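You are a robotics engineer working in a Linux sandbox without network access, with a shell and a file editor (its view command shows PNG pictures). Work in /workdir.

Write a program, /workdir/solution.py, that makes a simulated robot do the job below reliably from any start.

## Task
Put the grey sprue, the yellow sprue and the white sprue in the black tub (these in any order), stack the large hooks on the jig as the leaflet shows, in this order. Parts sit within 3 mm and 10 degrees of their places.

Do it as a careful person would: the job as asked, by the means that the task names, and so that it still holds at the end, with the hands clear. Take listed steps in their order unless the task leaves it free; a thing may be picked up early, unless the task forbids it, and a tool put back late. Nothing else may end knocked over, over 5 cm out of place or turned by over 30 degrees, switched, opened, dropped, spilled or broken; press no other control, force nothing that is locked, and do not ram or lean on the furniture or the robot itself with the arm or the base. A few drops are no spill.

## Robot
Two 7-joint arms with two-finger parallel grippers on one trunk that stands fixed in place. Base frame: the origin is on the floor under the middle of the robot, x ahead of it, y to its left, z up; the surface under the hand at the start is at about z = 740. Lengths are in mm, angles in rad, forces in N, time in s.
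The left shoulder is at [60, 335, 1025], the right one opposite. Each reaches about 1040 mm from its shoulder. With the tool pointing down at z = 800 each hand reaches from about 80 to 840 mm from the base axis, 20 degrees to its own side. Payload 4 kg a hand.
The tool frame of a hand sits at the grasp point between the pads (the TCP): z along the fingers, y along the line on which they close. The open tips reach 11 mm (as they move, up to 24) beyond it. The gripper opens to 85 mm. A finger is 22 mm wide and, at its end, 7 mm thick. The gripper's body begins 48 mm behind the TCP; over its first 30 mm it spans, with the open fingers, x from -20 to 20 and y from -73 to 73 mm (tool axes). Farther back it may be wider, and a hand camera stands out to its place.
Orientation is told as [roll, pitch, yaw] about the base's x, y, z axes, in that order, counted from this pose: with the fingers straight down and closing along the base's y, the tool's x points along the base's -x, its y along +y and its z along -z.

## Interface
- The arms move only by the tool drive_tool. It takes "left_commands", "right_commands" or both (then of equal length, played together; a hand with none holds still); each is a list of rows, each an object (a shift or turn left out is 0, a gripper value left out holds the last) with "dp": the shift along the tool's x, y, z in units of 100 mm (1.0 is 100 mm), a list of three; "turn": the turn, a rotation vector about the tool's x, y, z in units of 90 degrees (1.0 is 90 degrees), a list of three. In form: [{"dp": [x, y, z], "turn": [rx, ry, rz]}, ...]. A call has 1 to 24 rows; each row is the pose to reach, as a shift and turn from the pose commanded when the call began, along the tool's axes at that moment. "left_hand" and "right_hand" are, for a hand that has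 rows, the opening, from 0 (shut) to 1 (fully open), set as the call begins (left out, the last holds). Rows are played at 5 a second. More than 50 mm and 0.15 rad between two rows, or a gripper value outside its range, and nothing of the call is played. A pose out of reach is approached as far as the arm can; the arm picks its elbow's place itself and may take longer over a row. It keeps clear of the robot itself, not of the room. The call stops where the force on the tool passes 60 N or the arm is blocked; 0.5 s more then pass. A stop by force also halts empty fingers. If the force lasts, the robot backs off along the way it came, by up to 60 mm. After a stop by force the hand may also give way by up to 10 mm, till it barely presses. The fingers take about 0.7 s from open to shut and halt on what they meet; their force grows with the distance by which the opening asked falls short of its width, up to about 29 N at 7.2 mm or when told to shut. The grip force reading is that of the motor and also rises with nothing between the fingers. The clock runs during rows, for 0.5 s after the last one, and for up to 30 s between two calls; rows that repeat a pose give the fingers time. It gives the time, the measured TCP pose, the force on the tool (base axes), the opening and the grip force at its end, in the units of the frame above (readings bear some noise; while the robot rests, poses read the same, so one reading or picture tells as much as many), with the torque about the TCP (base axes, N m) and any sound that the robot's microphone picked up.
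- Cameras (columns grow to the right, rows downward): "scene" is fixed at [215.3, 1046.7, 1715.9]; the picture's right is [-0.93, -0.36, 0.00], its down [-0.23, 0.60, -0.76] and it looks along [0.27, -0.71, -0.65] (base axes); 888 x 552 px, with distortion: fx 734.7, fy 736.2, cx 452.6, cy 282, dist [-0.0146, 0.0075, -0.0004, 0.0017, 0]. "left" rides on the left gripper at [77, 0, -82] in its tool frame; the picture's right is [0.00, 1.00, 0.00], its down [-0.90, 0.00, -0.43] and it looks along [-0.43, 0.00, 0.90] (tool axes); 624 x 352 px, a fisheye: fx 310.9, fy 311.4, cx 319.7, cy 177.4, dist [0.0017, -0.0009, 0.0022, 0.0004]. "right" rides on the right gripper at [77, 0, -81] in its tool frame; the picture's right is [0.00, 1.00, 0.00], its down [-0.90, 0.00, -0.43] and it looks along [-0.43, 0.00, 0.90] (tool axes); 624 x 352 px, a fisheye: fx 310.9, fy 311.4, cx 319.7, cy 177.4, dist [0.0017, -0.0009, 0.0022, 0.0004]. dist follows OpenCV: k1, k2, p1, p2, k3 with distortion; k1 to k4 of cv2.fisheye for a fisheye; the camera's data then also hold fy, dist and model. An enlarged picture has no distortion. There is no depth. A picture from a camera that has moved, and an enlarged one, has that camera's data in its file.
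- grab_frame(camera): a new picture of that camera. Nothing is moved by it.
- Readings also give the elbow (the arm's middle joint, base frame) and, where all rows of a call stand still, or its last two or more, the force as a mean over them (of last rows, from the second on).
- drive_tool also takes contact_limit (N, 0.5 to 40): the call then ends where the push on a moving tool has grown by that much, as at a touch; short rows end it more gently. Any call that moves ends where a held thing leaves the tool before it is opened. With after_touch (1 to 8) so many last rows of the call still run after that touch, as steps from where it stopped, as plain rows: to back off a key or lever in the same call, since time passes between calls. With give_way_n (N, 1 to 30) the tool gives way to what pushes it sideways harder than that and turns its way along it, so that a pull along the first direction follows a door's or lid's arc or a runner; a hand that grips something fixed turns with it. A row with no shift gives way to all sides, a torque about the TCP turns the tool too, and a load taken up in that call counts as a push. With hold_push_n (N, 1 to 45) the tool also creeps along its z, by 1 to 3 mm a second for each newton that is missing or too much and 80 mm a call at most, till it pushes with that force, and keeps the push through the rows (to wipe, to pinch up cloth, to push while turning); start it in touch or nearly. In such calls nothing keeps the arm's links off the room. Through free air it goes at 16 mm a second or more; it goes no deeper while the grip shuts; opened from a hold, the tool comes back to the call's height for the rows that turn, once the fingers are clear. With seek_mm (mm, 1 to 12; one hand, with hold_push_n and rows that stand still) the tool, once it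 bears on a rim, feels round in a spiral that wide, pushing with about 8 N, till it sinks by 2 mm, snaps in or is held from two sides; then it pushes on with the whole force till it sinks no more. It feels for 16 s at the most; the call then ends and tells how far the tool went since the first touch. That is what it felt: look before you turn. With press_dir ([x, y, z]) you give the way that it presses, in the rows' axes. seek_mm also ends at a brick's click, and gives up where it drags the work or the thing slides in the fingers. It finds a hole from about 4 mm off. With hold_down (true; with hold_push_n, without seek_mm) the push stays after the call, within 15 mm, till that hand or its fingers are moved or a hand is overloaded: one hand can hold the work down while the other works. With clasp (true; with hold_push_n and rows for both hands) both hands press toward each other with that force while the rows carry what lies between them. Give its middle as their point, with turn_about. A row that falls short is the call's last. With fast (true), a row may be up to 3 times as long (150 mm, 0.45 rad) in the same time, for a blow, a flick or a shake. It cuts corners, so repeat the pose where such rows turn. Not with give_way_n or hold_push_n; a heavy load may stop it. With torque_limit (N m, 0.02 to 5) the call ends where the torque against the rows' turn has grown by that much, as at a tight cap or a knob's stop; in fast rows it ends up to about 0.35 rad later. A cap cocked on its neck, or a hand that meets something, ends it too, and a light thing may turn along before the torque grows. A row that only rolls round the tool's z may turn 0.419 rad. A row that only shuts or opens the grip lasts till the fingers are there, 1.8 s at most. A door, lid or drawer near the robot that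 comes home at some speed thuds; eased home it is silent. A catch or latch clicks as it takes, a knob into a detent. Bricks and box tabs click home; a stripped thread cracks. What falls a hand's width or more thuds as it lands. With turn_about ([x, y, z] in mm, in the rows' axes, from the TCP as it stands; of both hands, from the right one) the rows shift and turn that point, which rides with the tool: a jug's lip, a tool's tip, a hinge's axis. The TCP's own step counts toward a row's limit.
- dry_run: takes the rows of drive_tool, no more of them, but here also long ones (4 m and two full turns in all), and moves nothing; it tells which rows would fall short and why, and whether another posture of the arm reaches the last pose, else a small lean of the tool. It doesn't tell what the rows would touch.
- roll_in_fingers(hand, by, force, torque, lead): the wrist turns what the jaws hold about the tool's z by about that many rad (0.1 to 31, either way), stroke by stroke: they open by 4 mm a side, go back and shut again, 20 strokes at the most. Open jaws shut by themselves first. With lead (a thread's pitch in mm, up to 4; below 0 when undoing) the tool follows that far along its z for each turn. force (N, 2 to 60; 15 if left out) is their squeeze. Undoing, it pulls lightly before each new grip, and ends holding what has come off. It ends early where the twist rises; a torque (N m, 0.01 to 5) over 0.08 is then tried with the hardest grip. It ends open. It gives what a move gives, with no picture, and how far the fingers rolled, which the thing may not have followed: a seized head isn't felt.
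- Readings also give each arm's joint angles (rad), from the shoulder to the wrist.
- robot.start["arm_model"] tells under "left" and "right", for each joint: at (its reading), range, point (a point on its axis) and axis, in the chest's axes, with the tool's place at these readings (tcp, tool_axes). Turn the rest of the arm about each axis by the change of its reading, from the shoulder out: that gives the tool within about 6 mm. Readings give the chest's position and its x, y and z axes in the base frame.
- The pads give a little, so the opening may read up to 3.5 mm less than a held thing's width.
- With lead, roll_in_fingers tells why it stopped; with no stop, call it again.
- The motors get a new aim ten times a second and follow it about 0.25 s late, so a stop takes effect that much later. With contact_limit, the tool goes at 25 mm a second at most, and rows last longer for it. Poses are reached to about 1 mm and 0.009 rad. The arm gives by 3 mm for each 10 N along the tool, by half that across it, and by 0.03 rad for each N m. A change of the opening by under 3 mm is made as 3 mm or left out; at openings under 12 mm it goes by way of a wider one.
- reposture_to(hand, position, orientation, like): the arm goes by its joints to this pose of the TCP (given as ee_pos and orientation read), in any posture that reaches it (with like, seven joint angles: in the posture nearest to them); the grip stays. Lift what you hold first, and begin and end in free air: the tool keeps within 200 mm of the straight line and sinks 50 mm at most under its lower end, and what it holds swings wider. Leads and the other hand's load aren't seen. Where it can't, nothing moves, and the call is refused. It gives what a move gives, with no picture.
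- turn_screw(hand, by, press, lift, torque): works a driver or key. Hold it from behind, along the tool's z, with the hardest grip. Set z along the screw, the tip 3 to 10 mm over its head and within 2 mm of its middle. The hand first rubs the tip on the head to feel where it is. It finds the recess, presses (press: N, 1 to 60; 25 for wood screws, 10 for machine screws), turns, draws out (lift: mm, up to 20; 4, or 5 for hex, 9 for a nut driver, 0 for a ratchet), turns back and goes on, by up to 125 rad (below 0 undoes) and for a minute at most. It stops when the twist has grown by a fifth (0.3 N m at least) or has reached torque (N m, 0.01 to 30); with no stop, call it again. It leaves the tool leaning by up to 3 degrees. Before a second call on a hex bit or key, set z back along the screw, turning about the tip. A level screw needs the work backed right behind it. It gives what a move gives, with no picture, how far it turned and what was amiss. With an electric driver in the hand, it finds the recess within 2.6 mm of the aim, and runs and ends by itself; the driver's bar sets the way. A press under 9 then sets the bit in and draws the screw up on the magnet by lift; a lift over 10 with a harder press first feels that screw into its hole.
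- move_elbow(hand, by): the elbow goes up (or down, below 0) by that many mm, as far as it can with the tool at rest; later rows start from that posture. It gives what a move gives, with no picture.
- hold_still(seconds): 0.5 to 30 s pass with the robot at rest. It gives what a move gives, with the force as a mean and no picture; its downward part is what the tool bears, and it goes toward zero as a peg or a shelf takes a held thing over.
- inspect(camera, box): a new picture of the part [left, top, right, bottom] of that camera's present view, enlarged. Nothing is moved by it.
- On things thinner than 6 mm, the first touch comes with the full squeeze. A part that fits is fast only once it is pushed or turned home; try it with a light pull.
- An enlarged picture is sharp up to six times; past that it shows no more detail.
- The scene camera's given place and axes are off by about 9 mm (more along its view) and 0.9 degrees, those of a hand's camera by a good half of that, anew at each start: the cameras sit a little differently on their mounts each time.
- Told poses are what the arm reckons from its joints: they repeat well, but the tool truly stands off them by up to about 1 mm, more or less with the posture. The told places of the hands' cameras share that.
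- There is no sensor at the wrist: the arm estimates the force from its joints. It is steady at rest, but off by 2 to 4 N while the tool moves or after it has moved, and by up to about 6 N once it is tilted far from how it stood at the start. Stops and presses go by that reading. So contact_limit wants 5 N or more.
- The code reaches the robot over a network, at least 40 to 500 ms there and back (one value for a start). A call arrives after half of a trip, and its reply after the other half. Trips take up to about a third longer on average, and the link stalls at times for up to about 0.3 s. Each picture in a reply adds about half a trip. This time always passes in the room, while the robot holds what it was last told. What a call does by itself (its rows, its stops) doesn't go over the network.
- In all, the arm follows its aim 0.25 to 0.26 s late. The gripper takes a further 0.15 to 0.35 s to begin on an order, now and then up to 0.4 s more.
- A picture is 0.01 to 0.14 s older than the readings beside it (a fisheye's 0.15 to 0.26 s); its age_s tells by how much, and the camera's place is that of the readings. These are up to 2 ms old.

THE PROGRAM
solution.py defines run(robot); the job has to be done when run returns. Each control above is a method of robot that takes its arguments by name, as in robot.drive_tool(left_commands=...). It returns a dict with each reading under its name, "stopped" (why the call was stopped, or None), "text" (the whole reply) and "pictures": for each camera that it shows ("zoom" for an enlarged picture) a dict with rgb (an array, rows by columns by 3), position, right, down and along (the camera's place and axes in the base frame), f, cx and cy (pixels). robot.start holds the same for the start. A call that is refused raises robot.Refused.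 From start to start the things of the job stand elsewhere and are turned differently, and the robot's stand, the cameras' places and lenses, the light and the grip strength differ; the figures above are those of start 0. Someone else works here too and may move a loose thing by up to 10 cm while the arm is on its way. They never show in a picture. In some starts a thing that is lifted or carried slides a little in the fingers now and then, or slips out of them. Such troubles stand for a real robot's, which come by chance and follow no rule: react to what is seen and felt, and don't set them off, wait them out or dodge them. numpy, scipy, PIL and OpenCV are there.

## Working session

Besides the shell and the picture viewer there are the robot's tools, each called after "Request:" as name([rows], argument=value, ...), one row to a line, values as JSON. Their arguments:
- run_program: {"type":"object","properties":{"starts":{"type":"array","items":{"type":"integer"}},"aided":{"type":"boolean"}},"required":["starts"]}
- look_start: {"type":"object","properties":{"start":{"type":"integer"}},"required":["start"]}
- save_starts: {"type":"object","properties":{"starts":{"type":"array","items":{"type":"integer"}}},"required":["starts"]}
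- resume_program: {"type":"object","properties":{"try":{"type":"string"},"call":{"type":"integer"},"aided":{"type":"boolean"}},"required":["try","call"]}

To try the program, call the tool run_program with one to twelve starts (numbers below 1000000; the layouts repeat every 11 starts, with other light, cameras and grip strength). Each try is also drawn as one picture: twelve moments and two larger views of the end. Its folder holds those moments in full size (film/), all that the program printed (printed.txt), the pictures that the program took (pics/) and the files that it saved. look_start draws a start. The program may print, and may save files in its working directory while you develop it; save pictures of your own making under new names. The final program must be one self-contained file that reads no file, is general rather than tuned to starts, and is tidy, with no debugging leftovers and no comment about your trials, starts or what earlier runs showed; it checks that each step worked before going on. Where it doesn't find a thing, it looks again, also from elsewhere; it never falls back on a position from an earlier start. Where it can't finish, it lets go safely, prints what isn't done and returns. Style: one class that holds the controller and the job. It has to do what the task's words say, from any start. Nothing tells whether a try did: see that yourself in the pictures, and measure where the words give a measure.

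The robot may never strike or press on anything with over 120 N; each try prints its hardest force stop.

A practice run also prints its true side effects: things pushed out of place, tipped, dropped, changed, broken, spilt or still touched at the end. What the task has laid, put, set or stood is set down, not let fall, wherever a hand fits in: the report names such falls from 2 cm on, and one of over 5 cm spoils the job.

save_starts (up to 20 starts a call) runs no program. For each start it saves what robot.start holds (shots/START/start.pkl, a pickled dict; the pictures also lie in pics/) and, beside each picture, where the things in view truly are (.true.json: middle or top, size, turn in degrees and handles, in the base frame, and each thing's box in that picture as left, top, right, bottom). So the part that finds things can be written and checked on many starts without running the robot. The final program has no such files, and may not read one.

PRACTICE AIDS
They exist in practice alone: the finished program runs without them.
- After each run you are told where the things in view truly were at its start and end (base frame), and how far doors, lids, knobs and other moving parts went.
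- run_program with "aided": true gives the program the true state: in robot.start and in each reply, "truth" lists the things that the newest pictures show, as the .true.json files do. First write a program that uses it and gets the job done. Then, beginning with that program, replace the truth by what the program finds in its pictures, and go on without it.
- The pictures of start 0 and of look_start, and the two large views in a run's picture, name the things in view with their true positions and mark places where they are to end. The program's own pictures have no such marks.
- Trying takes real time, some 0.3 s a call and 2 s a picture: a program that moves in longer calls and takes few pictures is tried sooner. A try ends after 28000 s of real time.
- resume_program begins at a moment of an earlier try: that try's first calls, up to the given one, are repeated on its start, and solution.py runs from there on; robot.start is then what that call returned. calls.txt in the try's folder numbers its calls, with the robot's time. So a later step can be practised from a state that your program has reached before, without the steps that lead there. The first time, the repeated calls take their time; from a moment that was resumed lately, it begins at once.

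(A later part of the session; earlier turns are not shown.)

```bash
cd /workdir && wc -l src/*.py && cat src/a_head.py && cat src/b_motion.py
```

```text
  339 src/a_head.py
  151 src/b_motion.py
  447 src/c_vision.py
  156 src/d_survey.py
  130 src/e_plan.py
  286 src/f_job.py
 1509 total
"""Put three sprues in the tub, then stack ten hooks on the counting jig, five to a station.

Everything is found with the two hand cameras, by fitting the parts' outlines to enlarged
pictures. Lengths are in mm, angles in rad; a pose is a 4 x 4 matrix in the base frame.
"""
import functools
import itertools
from types import SimpleNamespace as Record

import cv2
import numpy as np
from scipy import ndimage, optimize
from scipy.spatial import ConvexHull
from scipy.spatial.transform import Rotation

# The robot.
SIDE = {"left": 1, "right": -1}
FINGERS_DOWN = np.diag([-1.0, 1.0, -1.0])
FULL_OPENING = 85.0
PAD_WIDTH = 22.0
TOUCH = 7.0                 # N, the push that ends a careful move
REACH_RESERVE = 8.0         # a planned pose leaves the arm this far from stretched
WRIST_BEND = np.radians(110.0)
TWIST_RESERVE = np.radians(30.0)
PARKING = (330.0, 480.0)
TURNS = np.radians(np.arange(0, 360, 30))
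RELAY_COST = 3.0

# Maps on which thin wires are looked for.
WIRE_SCALE = 1.5            # pixels per mm
WIRE_WAYS = 8               # directions
WIRE_DOUBT = 0.3            # a point that looks less like a wire than this speaks against a pose

# The table and the heights over it at which the hands work.
TABLE = 740.0
WORK_AREA = np.array([[280.0, -620.0], [1020.0, 760.0]])
SAFE = TABLE + 54.0         # fingertips and loads cross the table above this
OVERVIEW = TABLE + 280.0

# The parts, each in a frame at the middle of its body.
HOOK_OUTLINE = np.array([
    (17.0, -23.7), (18.4, -22.3), (19.35, -19.5), (19.45, -15.95), (19.05, -14.0), (17.5, -12.05),
    (15.2, -11.1), (-10.65, -4.9), (-11.95, -4.1), (-12.5, -3.3), (-12.75, -1.8), (-12.55, 17.3),
    (-12.0, 18.6), (-11.15, 19.15), (-5.6, 21.45), (-4.6, 21.65), (-3.15, 21.4), (1.9, 19.15),
    (2.7, 18.6), (3.45, 17.3), (4.3, 12.9), (3.85, 11.75), (1.3, 10.05), (0.8, 8.7), (2.05, 6.25),
    (2.9, 5.7), (3.85, 5.6), (4.8, 5.9), (8.3, 7.9), (9.4, 8.95), (10.0, 10.3), (10.05, 11.8),
    (8.65, 20.2), (8.1, 21.6), (7.15, 22.75), (5.85, 23.55), (-2.0, 26.8), (-3.95, 27.25),
    (-5.45, 27.15), (-6.9, 26.75), (-14.85, 23.7), (-16.2, 23.0), (-17.4, 21.45), (-17.75, 19.5),
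    (-19.5, -22.55), (-19.15, -24.5), (-18.75, -25.4), (-17.25, -26.8), (-15.3, -27.25),
    (-14.3, -27.25), (14.6, -24.45)])
HOOK_SLOT = np.array([
    (-11.75, -18.5), (-11.1, -19.3), (-10.6, -19.4), (11.0, -19.4), (12.2, -18.9), (12.7, -17.5),
    (12.2, -16.1), (11.0, -15.6), (-10.6, -15.6), (-11.1, -15.7), (-11.75, -16.5)])
HOOK_THICKNESS = 3.0
HOOK_MARKS = np.array([(-17.0, -25.0, 0.0), (17.0, -20.0, 0.0), (-4.0, 25.0, 0.0)])
HOOK_BALANCE = (-3.9, -5.0)
HOOK_PINCHES = (                # across the length, the foot's length, the head, and the foot's breadth
    Record(at=(-2.45, 0.65), yaw=np.radians(5.5), width=53.3, rooms=(12, 6), cost=0.0),
    Record(at=(0.15, -15.0), yaw=np.radians(-92.35), width=38.7, rooms=(12, 6), cost=0.5),
    Record(at=(-4.0, 11.6), yaw=np.radians(-92.35), width=28.1, rooms=(10, 6), cost=1.5),
    Record(at=(6.0, -16.5), yaw=np.radians(5.5), width=18.5, rooms=(7,), cost=3.0))
PLATE = (180.0, 85.0, 14.0)
STATIONS = ((-42.7, 0.15), (47.3, 0.15))         # where the hooks' middles belong on the plate
BLADE = Record(at=(0.5, -17.5), half=(10.2, 0.8), height=25.0)     # placed in a hook's frame
PIN = Record(at=(-4.7, 14.2), half=(5.4, 5.4), height=30.0)
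STACK = 5
BOARD = (250.0, 170.0, 3.0)
RAIL = Record(offset=42.5, half=(120.0, 9.0), top=TABLE + 12.0)
TUB = (150.0, 110.0, 39.0)
TUB_FLOOR = TABLE + 4.0
TUB_SPOTS = ((-42.0, 0.0), (42.0, 0.0), (0.0, -20.0), (0.0, 20.0), (0.0, 0.0))
SPRUES = 3
RUNNER = np.array([(-19.8, -12.4, -3.5), (-20.5, -1.0, -3.5), (-16.3, 5.3, -3.5), (0.0, 7.0, -3.5),
                   (12.5, 4.7, -3.5), (20.2, -5.1, -3.5), (18.3, -13.0, -3.5)])
STALK = np.array([(0.0, 5.0, -1.0), (0.0, 5.0, 17.0)])
SPRUE_PINCHES = ((0.0, 5.0, 7.0), (0.0, 5.0, 11.0), (0.0, 5.0, 15.0), (-20.0, -8.0, -3.5), (19.4, -8.5, -3.5),
                 (-16.3, 5.3, -3.5), (15.0, 1.5, -3.5))
SPRUE_ROLLS = np.radians([0, -94, -116, 131])       # upright, on its back, propped up, on its three ends
LEAFLET_SECTION = ((-4.0, 0.0), (152.0, 270.0), (220.0, 270.0), (220.0, 0.0))    # behind its foot, up


def pose(position=(0, 0, 0), rotation=np.eye(3)):
    result = np.eye(4)
    result[:3, :3], result[:3, 3] = rotation, position
    return result


def turned(vector):
    return Rotation.from_rotvec(vector).as_matrix()


def turn_of(rotation):
    return Rotation.from_matrix(rotation[:3, :3]).as_rotvec()


def level(x, y, z, yaw=0.0):
    return pose((x, y, z), turned((0, 0, yaw)))


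def yaw_of(frame):
    return np.arctan2(frame[1, 0], frame[0, 0])


def tilt_of(frame):
    return np.arccos(min(1.0, abs(frame[2, 2])))


def shifted(frame, x=0.0, y=0.0, z=0.0):
    return pose((x, y, z)) @ frame


def into_base(frame, points):
    return np.asarray(points) @ frame[:3, :3].T + frame[:3, 3]


def into_frame(frame, points):
    return (np.asarray(points) - frame[:3, 3]) @ frame[:3, :3]


def unit(vectors):
    return vectors / np.maximum(np.linalg.norm(vectors, axis=-1, keepdims=True), 1e-9)


def apart(a, b):
    """Distance between two poses, seen from above."""
    return np.linalg.norm(a[:2, 3] - b[:2, 3])


def difference(a, b):
    """Distance and angle between two poses."""
    return np.linalg.norm(b[:3, 3] - a[:3, 3]), np.linalg.norm(turn_of(np.linalg.inv(a) @ b))


def between(a, b, share):
    turn = turned(share * turn_of(np.linalg.inv(a) @ b))
    return pose(a[:3, 3] + share * (b[:3, 3] - a[:3, 3]), a[:3, :3] @ turn)


def in_steps(path):
    """The poses of a path after its first, filled in so that each makes one row of a call."""
    steps = []
    for a, b in zip(path, path[1:]):
        count = int(max(np.divide(difference(a, b), (47.0, 0.14)))) + 1
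        steps += [between(a, b, (k + 1) / count) for k in range(count)]
    return steps


def corners(low, high):
    return np.array(list(itertools.product(*zip(low, high))), float)


def block(frame, x, y, half_x, half_y, top, bottom=TABLE - 20):
    """Corners of an upright box whose middle, seen from above, is at (x, y) in a part's frame."""
    floor = level(*frame[:2, 3], 0, yaw_of(frame)) @ level(x, y, 0)
    return into_base(floor, corners((-half_x, -half_y, bottom), (half_x, half_y, top)))


def solid(points):
    """A convex obstacle, from its corners."""
    return Record(corners=points, low=points.min(0), high=points.max(0), planes=ConvexHull(points).equations)


def gap(points, solids, enough=10.0):
    """About how far the points keep from the obstacles; below zero if one is inside."""
    least = enough
    for obstacle in solids:
        near = points[((points > obstacle.low - enough) & (points < obstacle.high + enough)).all(1)]
        if len(near):
            least = min(least, (near @ obstacle.planes[:, :3].T + obstacle.planes[:, 3]).max(1).min())
    return least


def disc(radius):
    return cv2.getStructuringElement(cv2.MORPH_ELLIPSE, (2 * int(max(1, round(radius))) + 1,) * 2)


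def rectangle(length, width, cut):
    """Outline of a rectangle with cut corners."""
    x, y = length / 2, width / 2
    half = np.array([(x, cut - y), (x, y - cut), (x - cut, y), (cut - x, y)])
    return np.vstack([half, -half])


def prism(loops, height, bevel, spacing, cell, channel):
    """A flat part: its outline and holes (all anticlockwise), with points and normals along them."""
    points, normals = [], []
    for index, loop in enumerate(loops):
        for a, b in zip(loop, np.roll(loop, -1, axis=0)):
            count = int(round(np.linalg.norm(b - a) / spacing))
            points += [a + (b - a) * (k + 0.5) / count for k in range(count)]
            normals += [unit((b - a)[::-1] * (1, -1)) * (-1 if index else 1)] * count
    return Record(loops=loops, height=height, bevel=bevel, cell=cell, channel=channel,
                  radius=np.linalg.norm(loops[0], axis=1).max(),
                  points=np.pad(points, ((0, 0), (0, 1))), normals=np.pad(normals, ((0, 0), (0, 1))))


def wire(rods, spacing):
    """A part made of round rods, each given by its ends and radius: points along them, and which way they run."""
    rows = []
    for a, b, radius in rods:
        count = int(round(np.linalg.norm(b - a) / spacing))
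        rows += [(a + (b - a) * (k + 0.5) / count, unit(b - a), radius) for k in range(count)]
    points, along, radii = map(np.array, zip(*rows))
    gauges, gauge = np.unique(radii, return_inverse=True)
    return Record(points=points, along=along, radii=radii, gauges=gauges, gauge=gauge)


def sprue_standing(rotation):
    """The pose of a sprue that is turned so and stands on the plane z = 0."""
    return pose((0, 0, (SPRUE.radii - SPRUE.points @ rotation[2]).max()), rotation)


SPRUE = wire([(a, b, 1.4) for a, b in zip(RUNNER, RUNNER[1:])] + [(*STALK, 2.4)], 3.5)
SPRUE_RESTS = np.array([sprue_standing(turned((0, 0, yaw)) @ turned((roll, 0, 0)))
                        for roll in SPRUE_ROLLS for yaw in np.radians(np.arange(0, 360, 12))])
SHAPES = {
    "hook": prism([HOOK_OUTLINE, HOOK_SLOT], HOOK_THICKNESS, 0.3, 1.2, 1.5, "dark"),
    "jig": prism([rectangle(*PLATE[:2], 0.7)], PLATE[2], 1.0, 2.5, 4.0, "yellow"),
    "tub": prism([rectangle(*TUB[:2], 7.0)], TUB[2], 1.0, 4.0, 4.0, "not red"),
    "board": prism([rectangle(*BOARD[:2], 0.5)], BOARD[2], 0.5, 5.0, 5.0, "light"),
}
HALF_TURNS = [turned((0, 0, yaw)) for yaw in np.radians(np.arange(0, 180, 5))]
HOOK_LEVEL = [turned((0, 0, yaw)) @ face for yaw in np.radians(np.arange(0, 360, 10))
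              for face in (np.eye(3), FINGERS_DOWN)]
HOOK_ANYHOW = HOOK_LEVEL + [turned(tilt * np.array([np.cos(way), np.sin(way), 0])) @ turned((0, 0, yaw))
                            for tilt in np.radians([25, 50, 75, 105, 130, 155])
                            for way in np.radians(np.arange(0, 360, 45)) for yaw in np.radians(np.arange(0, 360, 15))]
HOOK_TOPPLING = [pose((0, 0, 31), turned((0, tilt, 0))) for tilt in np.radians([-74, 74])]


def tip_reach(opening):
    """How far the fingertips stand beyond the TCP: they swing forward as they close."""
    return 57.15 * np.sqrt(1 - (opening / 114.3 - 0.089) ** 2) - 32.45


def hand_boxes(opening):
    """The hand as boxes in the tool frame: first the fingers, then body, cameras and wrist."""
    y, z = opening / 2, tip_reach(opening)
    finger = [((-11, y, z - 38), (11, y + 7, z)), ((-9, y + 7, z - 44), (9, y + 14, z - 5)),
              ((-14, y, -48), (14, y + 31, z - 39))]
    finger += [((a[0], -b[1], a[2]), (b[0], -a[1], b[2])) for a, b in finger]
    return finger + [((-20, -73, -110), (20, 73, -48)), ((-58, -18, -118), (-30, 18, -68)),
                     ((66, -16, -112), (106, 16, -70)), ((-46, -48, -240), (86, 48, -100))]


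@functools.lru_cache(maxsize=None)
def hand_points(*openings):
    """Points all over the hand's surface at these openings, closest together on the fingers."""
    cloud = []
    for low, high in {box for opening in openings for box in hand_boxes(opening)}:
        spacing = 5 if high[2] > -40 else 9
        axes = [np.linspace(a, b, int(np.ceil((b - a) / spacing)) + 1) for a, b in zip(low, high)]
        grid = np.stack(np.meshgrid(*axes), -1).reshape(-1, 3)
        cloud.append(grid[(np.isclose(grid, low) | np.isclose(grid, high)).any(1)])
    return np.vstack(cloud)


HAND_CORNERS = np.vstack([corners(*box) for opening in (0.0, FULL_OPENING) for box in hand_boxes(opening)])


def leaning(yaw, lean):
    """Fingers down, leaning about the jaw line; a positive lean lowers the camera."""
    return turned((0, 0, yaw)) @ turned((0, -lean, 0)) @ FINGERS_DOWN


def heading(tool):
    return np.arctan2(-tool[0, 1], tool[1, 1])


def pinch(width, lean, rise):
    """Tool pose about a grip point, jaws along y, leaning about y; and how far within the pads it lies.

    The point is `rise` above the pads' lowest corner.
    """
    sin, cos = np.sin(max(abs(lean), 1e-6)), np.cos(lean)
    inward = min(PAD_WIDTH / 2, 0.4 * rise / sin)
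    back = (rise - inward * sin) / cos
    point = (np.sign(lean) * (PAD_WIDTH / 2 - inward), 0, tip_reach(width) - back)
    return pose(-leaning(0, lean) @ point, leaning(0, lean)), min(inward, back)


def grip_at(frame, width, opening, lean, rise, cost, shallow=False):
    """A way to hold a part: the tool's pose in the part's frame, and the room that the hand needs.

    The deeper the bite, the cheaper. A shallow grip is made with the fingertips on the part's support.
    """
    tool, bite = pinch(width, np.radians(lean), rise)
    return Record(tool=frame @ tool, width=width, opening=opening, lean=lean, shallow=shallow,
                  points=hand_points(width, opening), cost=cost + abs(lean) / 20 + (4 / bite) ** 2)


@functools.lru_cache(maxsize=None)
def hook_grips(overturned):
    face = pose(rotation=FINGERS_DOWN if overturned else np.eye(3))
    grips = [grip_at(level(*way.at, 0, way.yaw + flip) @ face, way.width, way.width + room, lean, rise,
                     way.cost + (room < 10), shallow=rise < 2)
             for way in HOOK_PINCHES for flip in (0, np.pi) for room in way.rooms
             for lean in (-54, -42, *range(-30, 37, 6)) for rise in (8.0, 5.5, 3.5, 1.5)]
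    return sorted((grip for grip in grips if grip.cost < 40), key=lambda grip: grip.cost)


def sprue_grips(frame):
    """Ways to pinch the stalk or an arm of a sprue with this pose, with the rest of it clear of the fingers."""
    grips, width, opening = [], 4.0, 20.0
    for point, yaw, lean, rise in itertools.product(into_base(frame, SPRUE_PINCHES), np.arange(24) * np.pi / 12,
                                                    (0, -9, -18, -27, -36), (9.0, 6.0, 3.5)):
        grip = grip_at(np.linalg.inv(frame) @ level(*point, yaw), width, opening, lean, rise, 0.0)
        x, y, z = into_frame(grip.tool, SPRUE.points).T
        depth = np.minimum(PAD_WIDTH / 2 - np.abs(x), tip_reach(width) - z)
        aside = np.abs(y[depth > -SPRUE.radii - 1.5])
        held = SPRUE.radii[(depth > 1) & (np.abs(y) < 3)].sum()
        if held > 2 and not ((aside > 4.5) & (aside < opening / 2 + 16)).any():
            grip.cost += 6 / held
            grips.append(grip)
    return sorted(grips, key=lambda grip: grip.cost)


class Job:
    """Drives the arms, reads the pictures and does the job."""

    def __init__(self, robot):
        self.robot = robot
        self.readings = dict(robot.start)
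        self.aim = {hand: self.tool(hand) for hand in SIDE}
        self.lens = {hand: robot.start["pictures"][hand] for hand in SIDE}
        self.camera_on_tool = {hand: np.linalg.inv(self.tool(hand)) @ self.told_camera(self.lens[hand])
                               for hand in SIDE}
        self.mount_error = {}
        self.arms = {hand: self.measure_arm(hand) for hand in SIDE}
        self.parked = set()
        self.ceiling = SAFE
        self.surveys = self.rounds = 0
        self.jig_known = False
        self.margin = 0.3
        self.things = {kind: [] for kind in ("jig", "tub", "board", "hook", "sprue")}
        self.leaflet = None
        self.failures = []
        self.load = None
        self.stacked = [0] * len(STATIONS)

    # ------------------------------------------------------------------ moving

    def tool(self, hand):
        rotation = Rotation.from_euler("xyz", self.readings[hand + "_orientation"]).as_matrix()
        return pose(self.readings[hand + "_ee_pos"], rotation @ FINGERS_DOWN)

    def opening(self, hand):
        return self.readings[hand + "_width"]

    def measure_arm(self, hand):
        model = self.robot.start["arm_model"][hand]
        shoulder, elbow, wrist = (np.array(model["point"][k]) for k in (1, 3, 5))
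        chest = pose(self.readings["chest position"], np.transpose(self.readings["chest axes"]))
        return Record(shoulder=into_base(chest, shoulder), upper=np.linalg.norm(elbow - shoulder),
                      fore=np.linalg.norm(wrist - elbow), hand=np.linalg.norm(wrist - model["tcp"]))

    def bearing(self, hand, point):
        x, y, _ = point - self.arms[hand].shoulder
        return np.arctan2(y, x)

    def twist(self, hand, tool):
        """Turn of the last joint, from its stop, at which the camera faces the arm's own shoulder."""
        wrist = into_base(tool, (0, 0, -self.arms[hand].hand))
        return SIDE[hand] * (heading(tool) - self.bearing(hand, wrist)) % (2 * np.pi)

    def stretch(self, hand, tool):
        """Cost of reaching a pose with the elbow up; infinite where the arm cannot."""
        arm = self.arms[hand]
        span = into_base(tool, (0, 0, -arm.hand)) - arm.shoulder
        distance = np.linalg.norm(span)
        spare = arm.upper + arm.fore - REACH_RESERVE - distance
        if spare < 0 or distance < 260:
            return np.inf
        along = (distance ** 2 + arm.upper ** 2 - arm.fore ** 2) / (2 * distance)
        up = unit(np.cross(span, np.cross((0, 0, 1), span)))
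        forearm = unit(span - along * unit(span) - np.sqrt(arm.upper ** 2 - along ** 2) * up)
        bend = np.arccos(forearm @ tool[:3, 2])
        if bend > WRIST_BEND:
            return np.inf
        return max(0, 1 - spare / 25) + max(0, 1 - bend / 0.35) + max(0, 1 - (distance - 260) / 100)

    def strain(self, hand, tool):
        """Cost of a pose for the whole arm; infinite where it cannot take it."""
        to_stop = np.pi - abs(self.twist(hand, tool) - np.pi)
        if to_stop < TWIST_RESERVE:
            return np.inf
        failed = sum(who == hand and apart(tool, where) < 20 and difference(tool, where)[1] < 0.4
                     for who, where in self.failures)
        return self.stretch(hand, tool) + max(0, 1.0 - to_stop) + 2.0 * failed

    def drive(self, hand, path, opening=None, careful=False):
        """Take the tool through these poses. True if it got to the last of them."""
        self.parked.discard(hand)
        options = {"contact_limit": TOUCH} if careful else {}
        if opening is not None:
            options[hand + "_hand"] = min(opening / FULL_OPENING, 1.0)
        goal = path[-1]
        path = [*path, goal, goal]                  # the arm comes to rest before the next picture
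        while path:
            start = self.aim[hand]
            if all(difference(start, step)[1] < 0.006 for step in path):     # any turn costs accuracy
                path = [pose(step[:3, 3], start[:3, :3]) for step in path]
            steps = in_steps([start, *path])
            steps, path = steps[:24], steps[24:]
            rows = [{"dp": (row[:3, 3] / 100).tolist(), "turn": (turn_of(row) / (np.pi / 2)).tolist()}
                    for row in np.linalg.inv(start) @ steps]
            reply = self.robot.drive_tool(**{hand + "_commands": rows}, **options)
            self.readings.update(reply)
            tool = self.tool(hand)
            distance, angle = difference(steps[-1], tool)
            if reply["stopped"] or distance > 3 or angle > 0.02:
                self.aim[hand] = tool
            else:
                share = min(1.0, 0.4 + difference(start, tool)[0] / 150)
                self.aim[hand] = pose(between(steps[-1], tool, share)[:3, 3], between(steps[-1], tool, 0.3)[:3, :3])
            if reply["stopped"]:
                if self.load and self.load.hand == hand:     # fingers that have lost their load shut
                    self.grip(hand, 0)
                return False
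        distance, angle = difference(goal, tool)
        return distance < 4 and angle < 0.04

    def grip(self, hand, opening):
        """Open or shut the fingers where they are, and tell the opening that results."""
        rows = [{"dp": [0, 0, 0], "turn": [0, 0, 0]}] * 6
        self.readings.update(self.robot.drive_tool(
            **{hand + "_commands": rows, hand + "_hand": min(opening / FULL_OPENING, 1.0)}))
        return self.opening(hand)

    def above(self, tool):
        """The pose raised until the hand and its load clear everything that lies on the table."""
        lowest = into_base(tool, HAND_CORNERS)[:, 2].min()
        if self.load:
            lowest = min(lowest, self.body(self.load.part.kind, tool @ self.load.in_hand)[:, 2].min() + 4)
        return shifted(tool, z=max(0.0, self.ceiling - lowest))

    def clears_leaflet(self, tool):
        return self.leaflet is None or gap(into_base(tool, hand_points(FULL_OPENING)), [self.leaflet]) > 6

    def crossing(self, hand, start, goal):
        """Poses from one raised pose to another: in reach, off the leaflet, never past the twist's stop."""
        twist = np.pi - self.readings[hand + "_joint angles"][6]
        twist += (self.twist(hand, start) - twist + np.pi) % (2 * np.pi) - np.pi
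        bearings = [self.bearing(hand, into_base(end, (0, 0, -self.arms[hand].hand))) for end in (start, goal)]
        swing = SIDE[hand] * (self.twist(hand, goal) - twist) + bearings[1] - bearings[0]
        unswung = pose(goal[:3, 3], turned((0, 0, -swing)) @ goal[:3, :3])
        distance, angle = difference(start, unswung)
        count = int(max(distance / 42, np.hypot(angle, swing) / 0.13)) + 1
        path = []
        for share in np.arange(1, count) / count:
            step = between(start, unswung, share)
            step = self.above(pose(step[:3, 3], turned((0, 0, share * swing)) @ step[:3, :3]))
            inward = unit((self.arms[hand].shoulder - step[:3, 3])[:2])
            tries = (shifted(step, *(inward * pull)) for pull in range(0, 300, 6))
            path.append(next((t for t in tries if self.stretch(hand, t) < np.inf and self.clears_leaflet(t)), step))
        return path + [goal]

    def travel(self, hand, goal, opening=None):
        """Rise and cross to a pose over the goal, with the other arm out of the way."""
        start, goal = self.above(self.aim[hand]), self.above(goal)
        for other in SIDE:
            if other != hand:
                self.park(other)
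        rise = [start] if difference(start, self.aim[hand])[0] > 1 else []
        arrived = self.drive(hand, rise + self.crossing(hand, start, goal), opening)
        if not arrived and not self.readings["stopped"]:
            self.failures.append((hand, goal))
        return arrived

    def park(self, hand):
        if hand not in self.parked:
            start = self.above(self.aim[hand])
            goal = pose((PARKING[0], SIDE[hand] * PARKING[1], OVERVIEW), leaning(SIDE[hand] * np.pi / 2, 0))
            self.drive(hand, [start] + self.crossing(hand, start, goal))
            self.parked.add(hand)

    def face(self, hand, target, distance, twists, leans):
        """Turn the hand's camera on a point, at the easiest of these twists and leans (degrees)."""
        camera = self.camera_on_tool[hand]
        inward = unit((self.arms[hand].shoulder - target)[:2])
        options = []
        for pull, twist, lean in itertools.product((0, 40, 80), np.radians(twists), np.radians(leans)):
            rotation = leaning(self.bearing(hand, target) + SIDE[hand] * twist, lean)
            tool = pose(target - rotation @ into_base(camera, (0, 0, distance)), rotation)
            tool = self.above(shifted(tool, *(inward * pull)))
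            options.append((self.strain(hand, tool) + 0.02 * len(options) + pull / 60, tool))
        options.sort(key=lambda option: option[0])
        possible = (tool for cost, tool in options if cost < np.inf and self.clears_leaflet(tool))
        opening = None if self.load else FULL_OPENING
        return any(self.travel(hand, tool, opening) for tool in itertools.islice(possible, 2))
```

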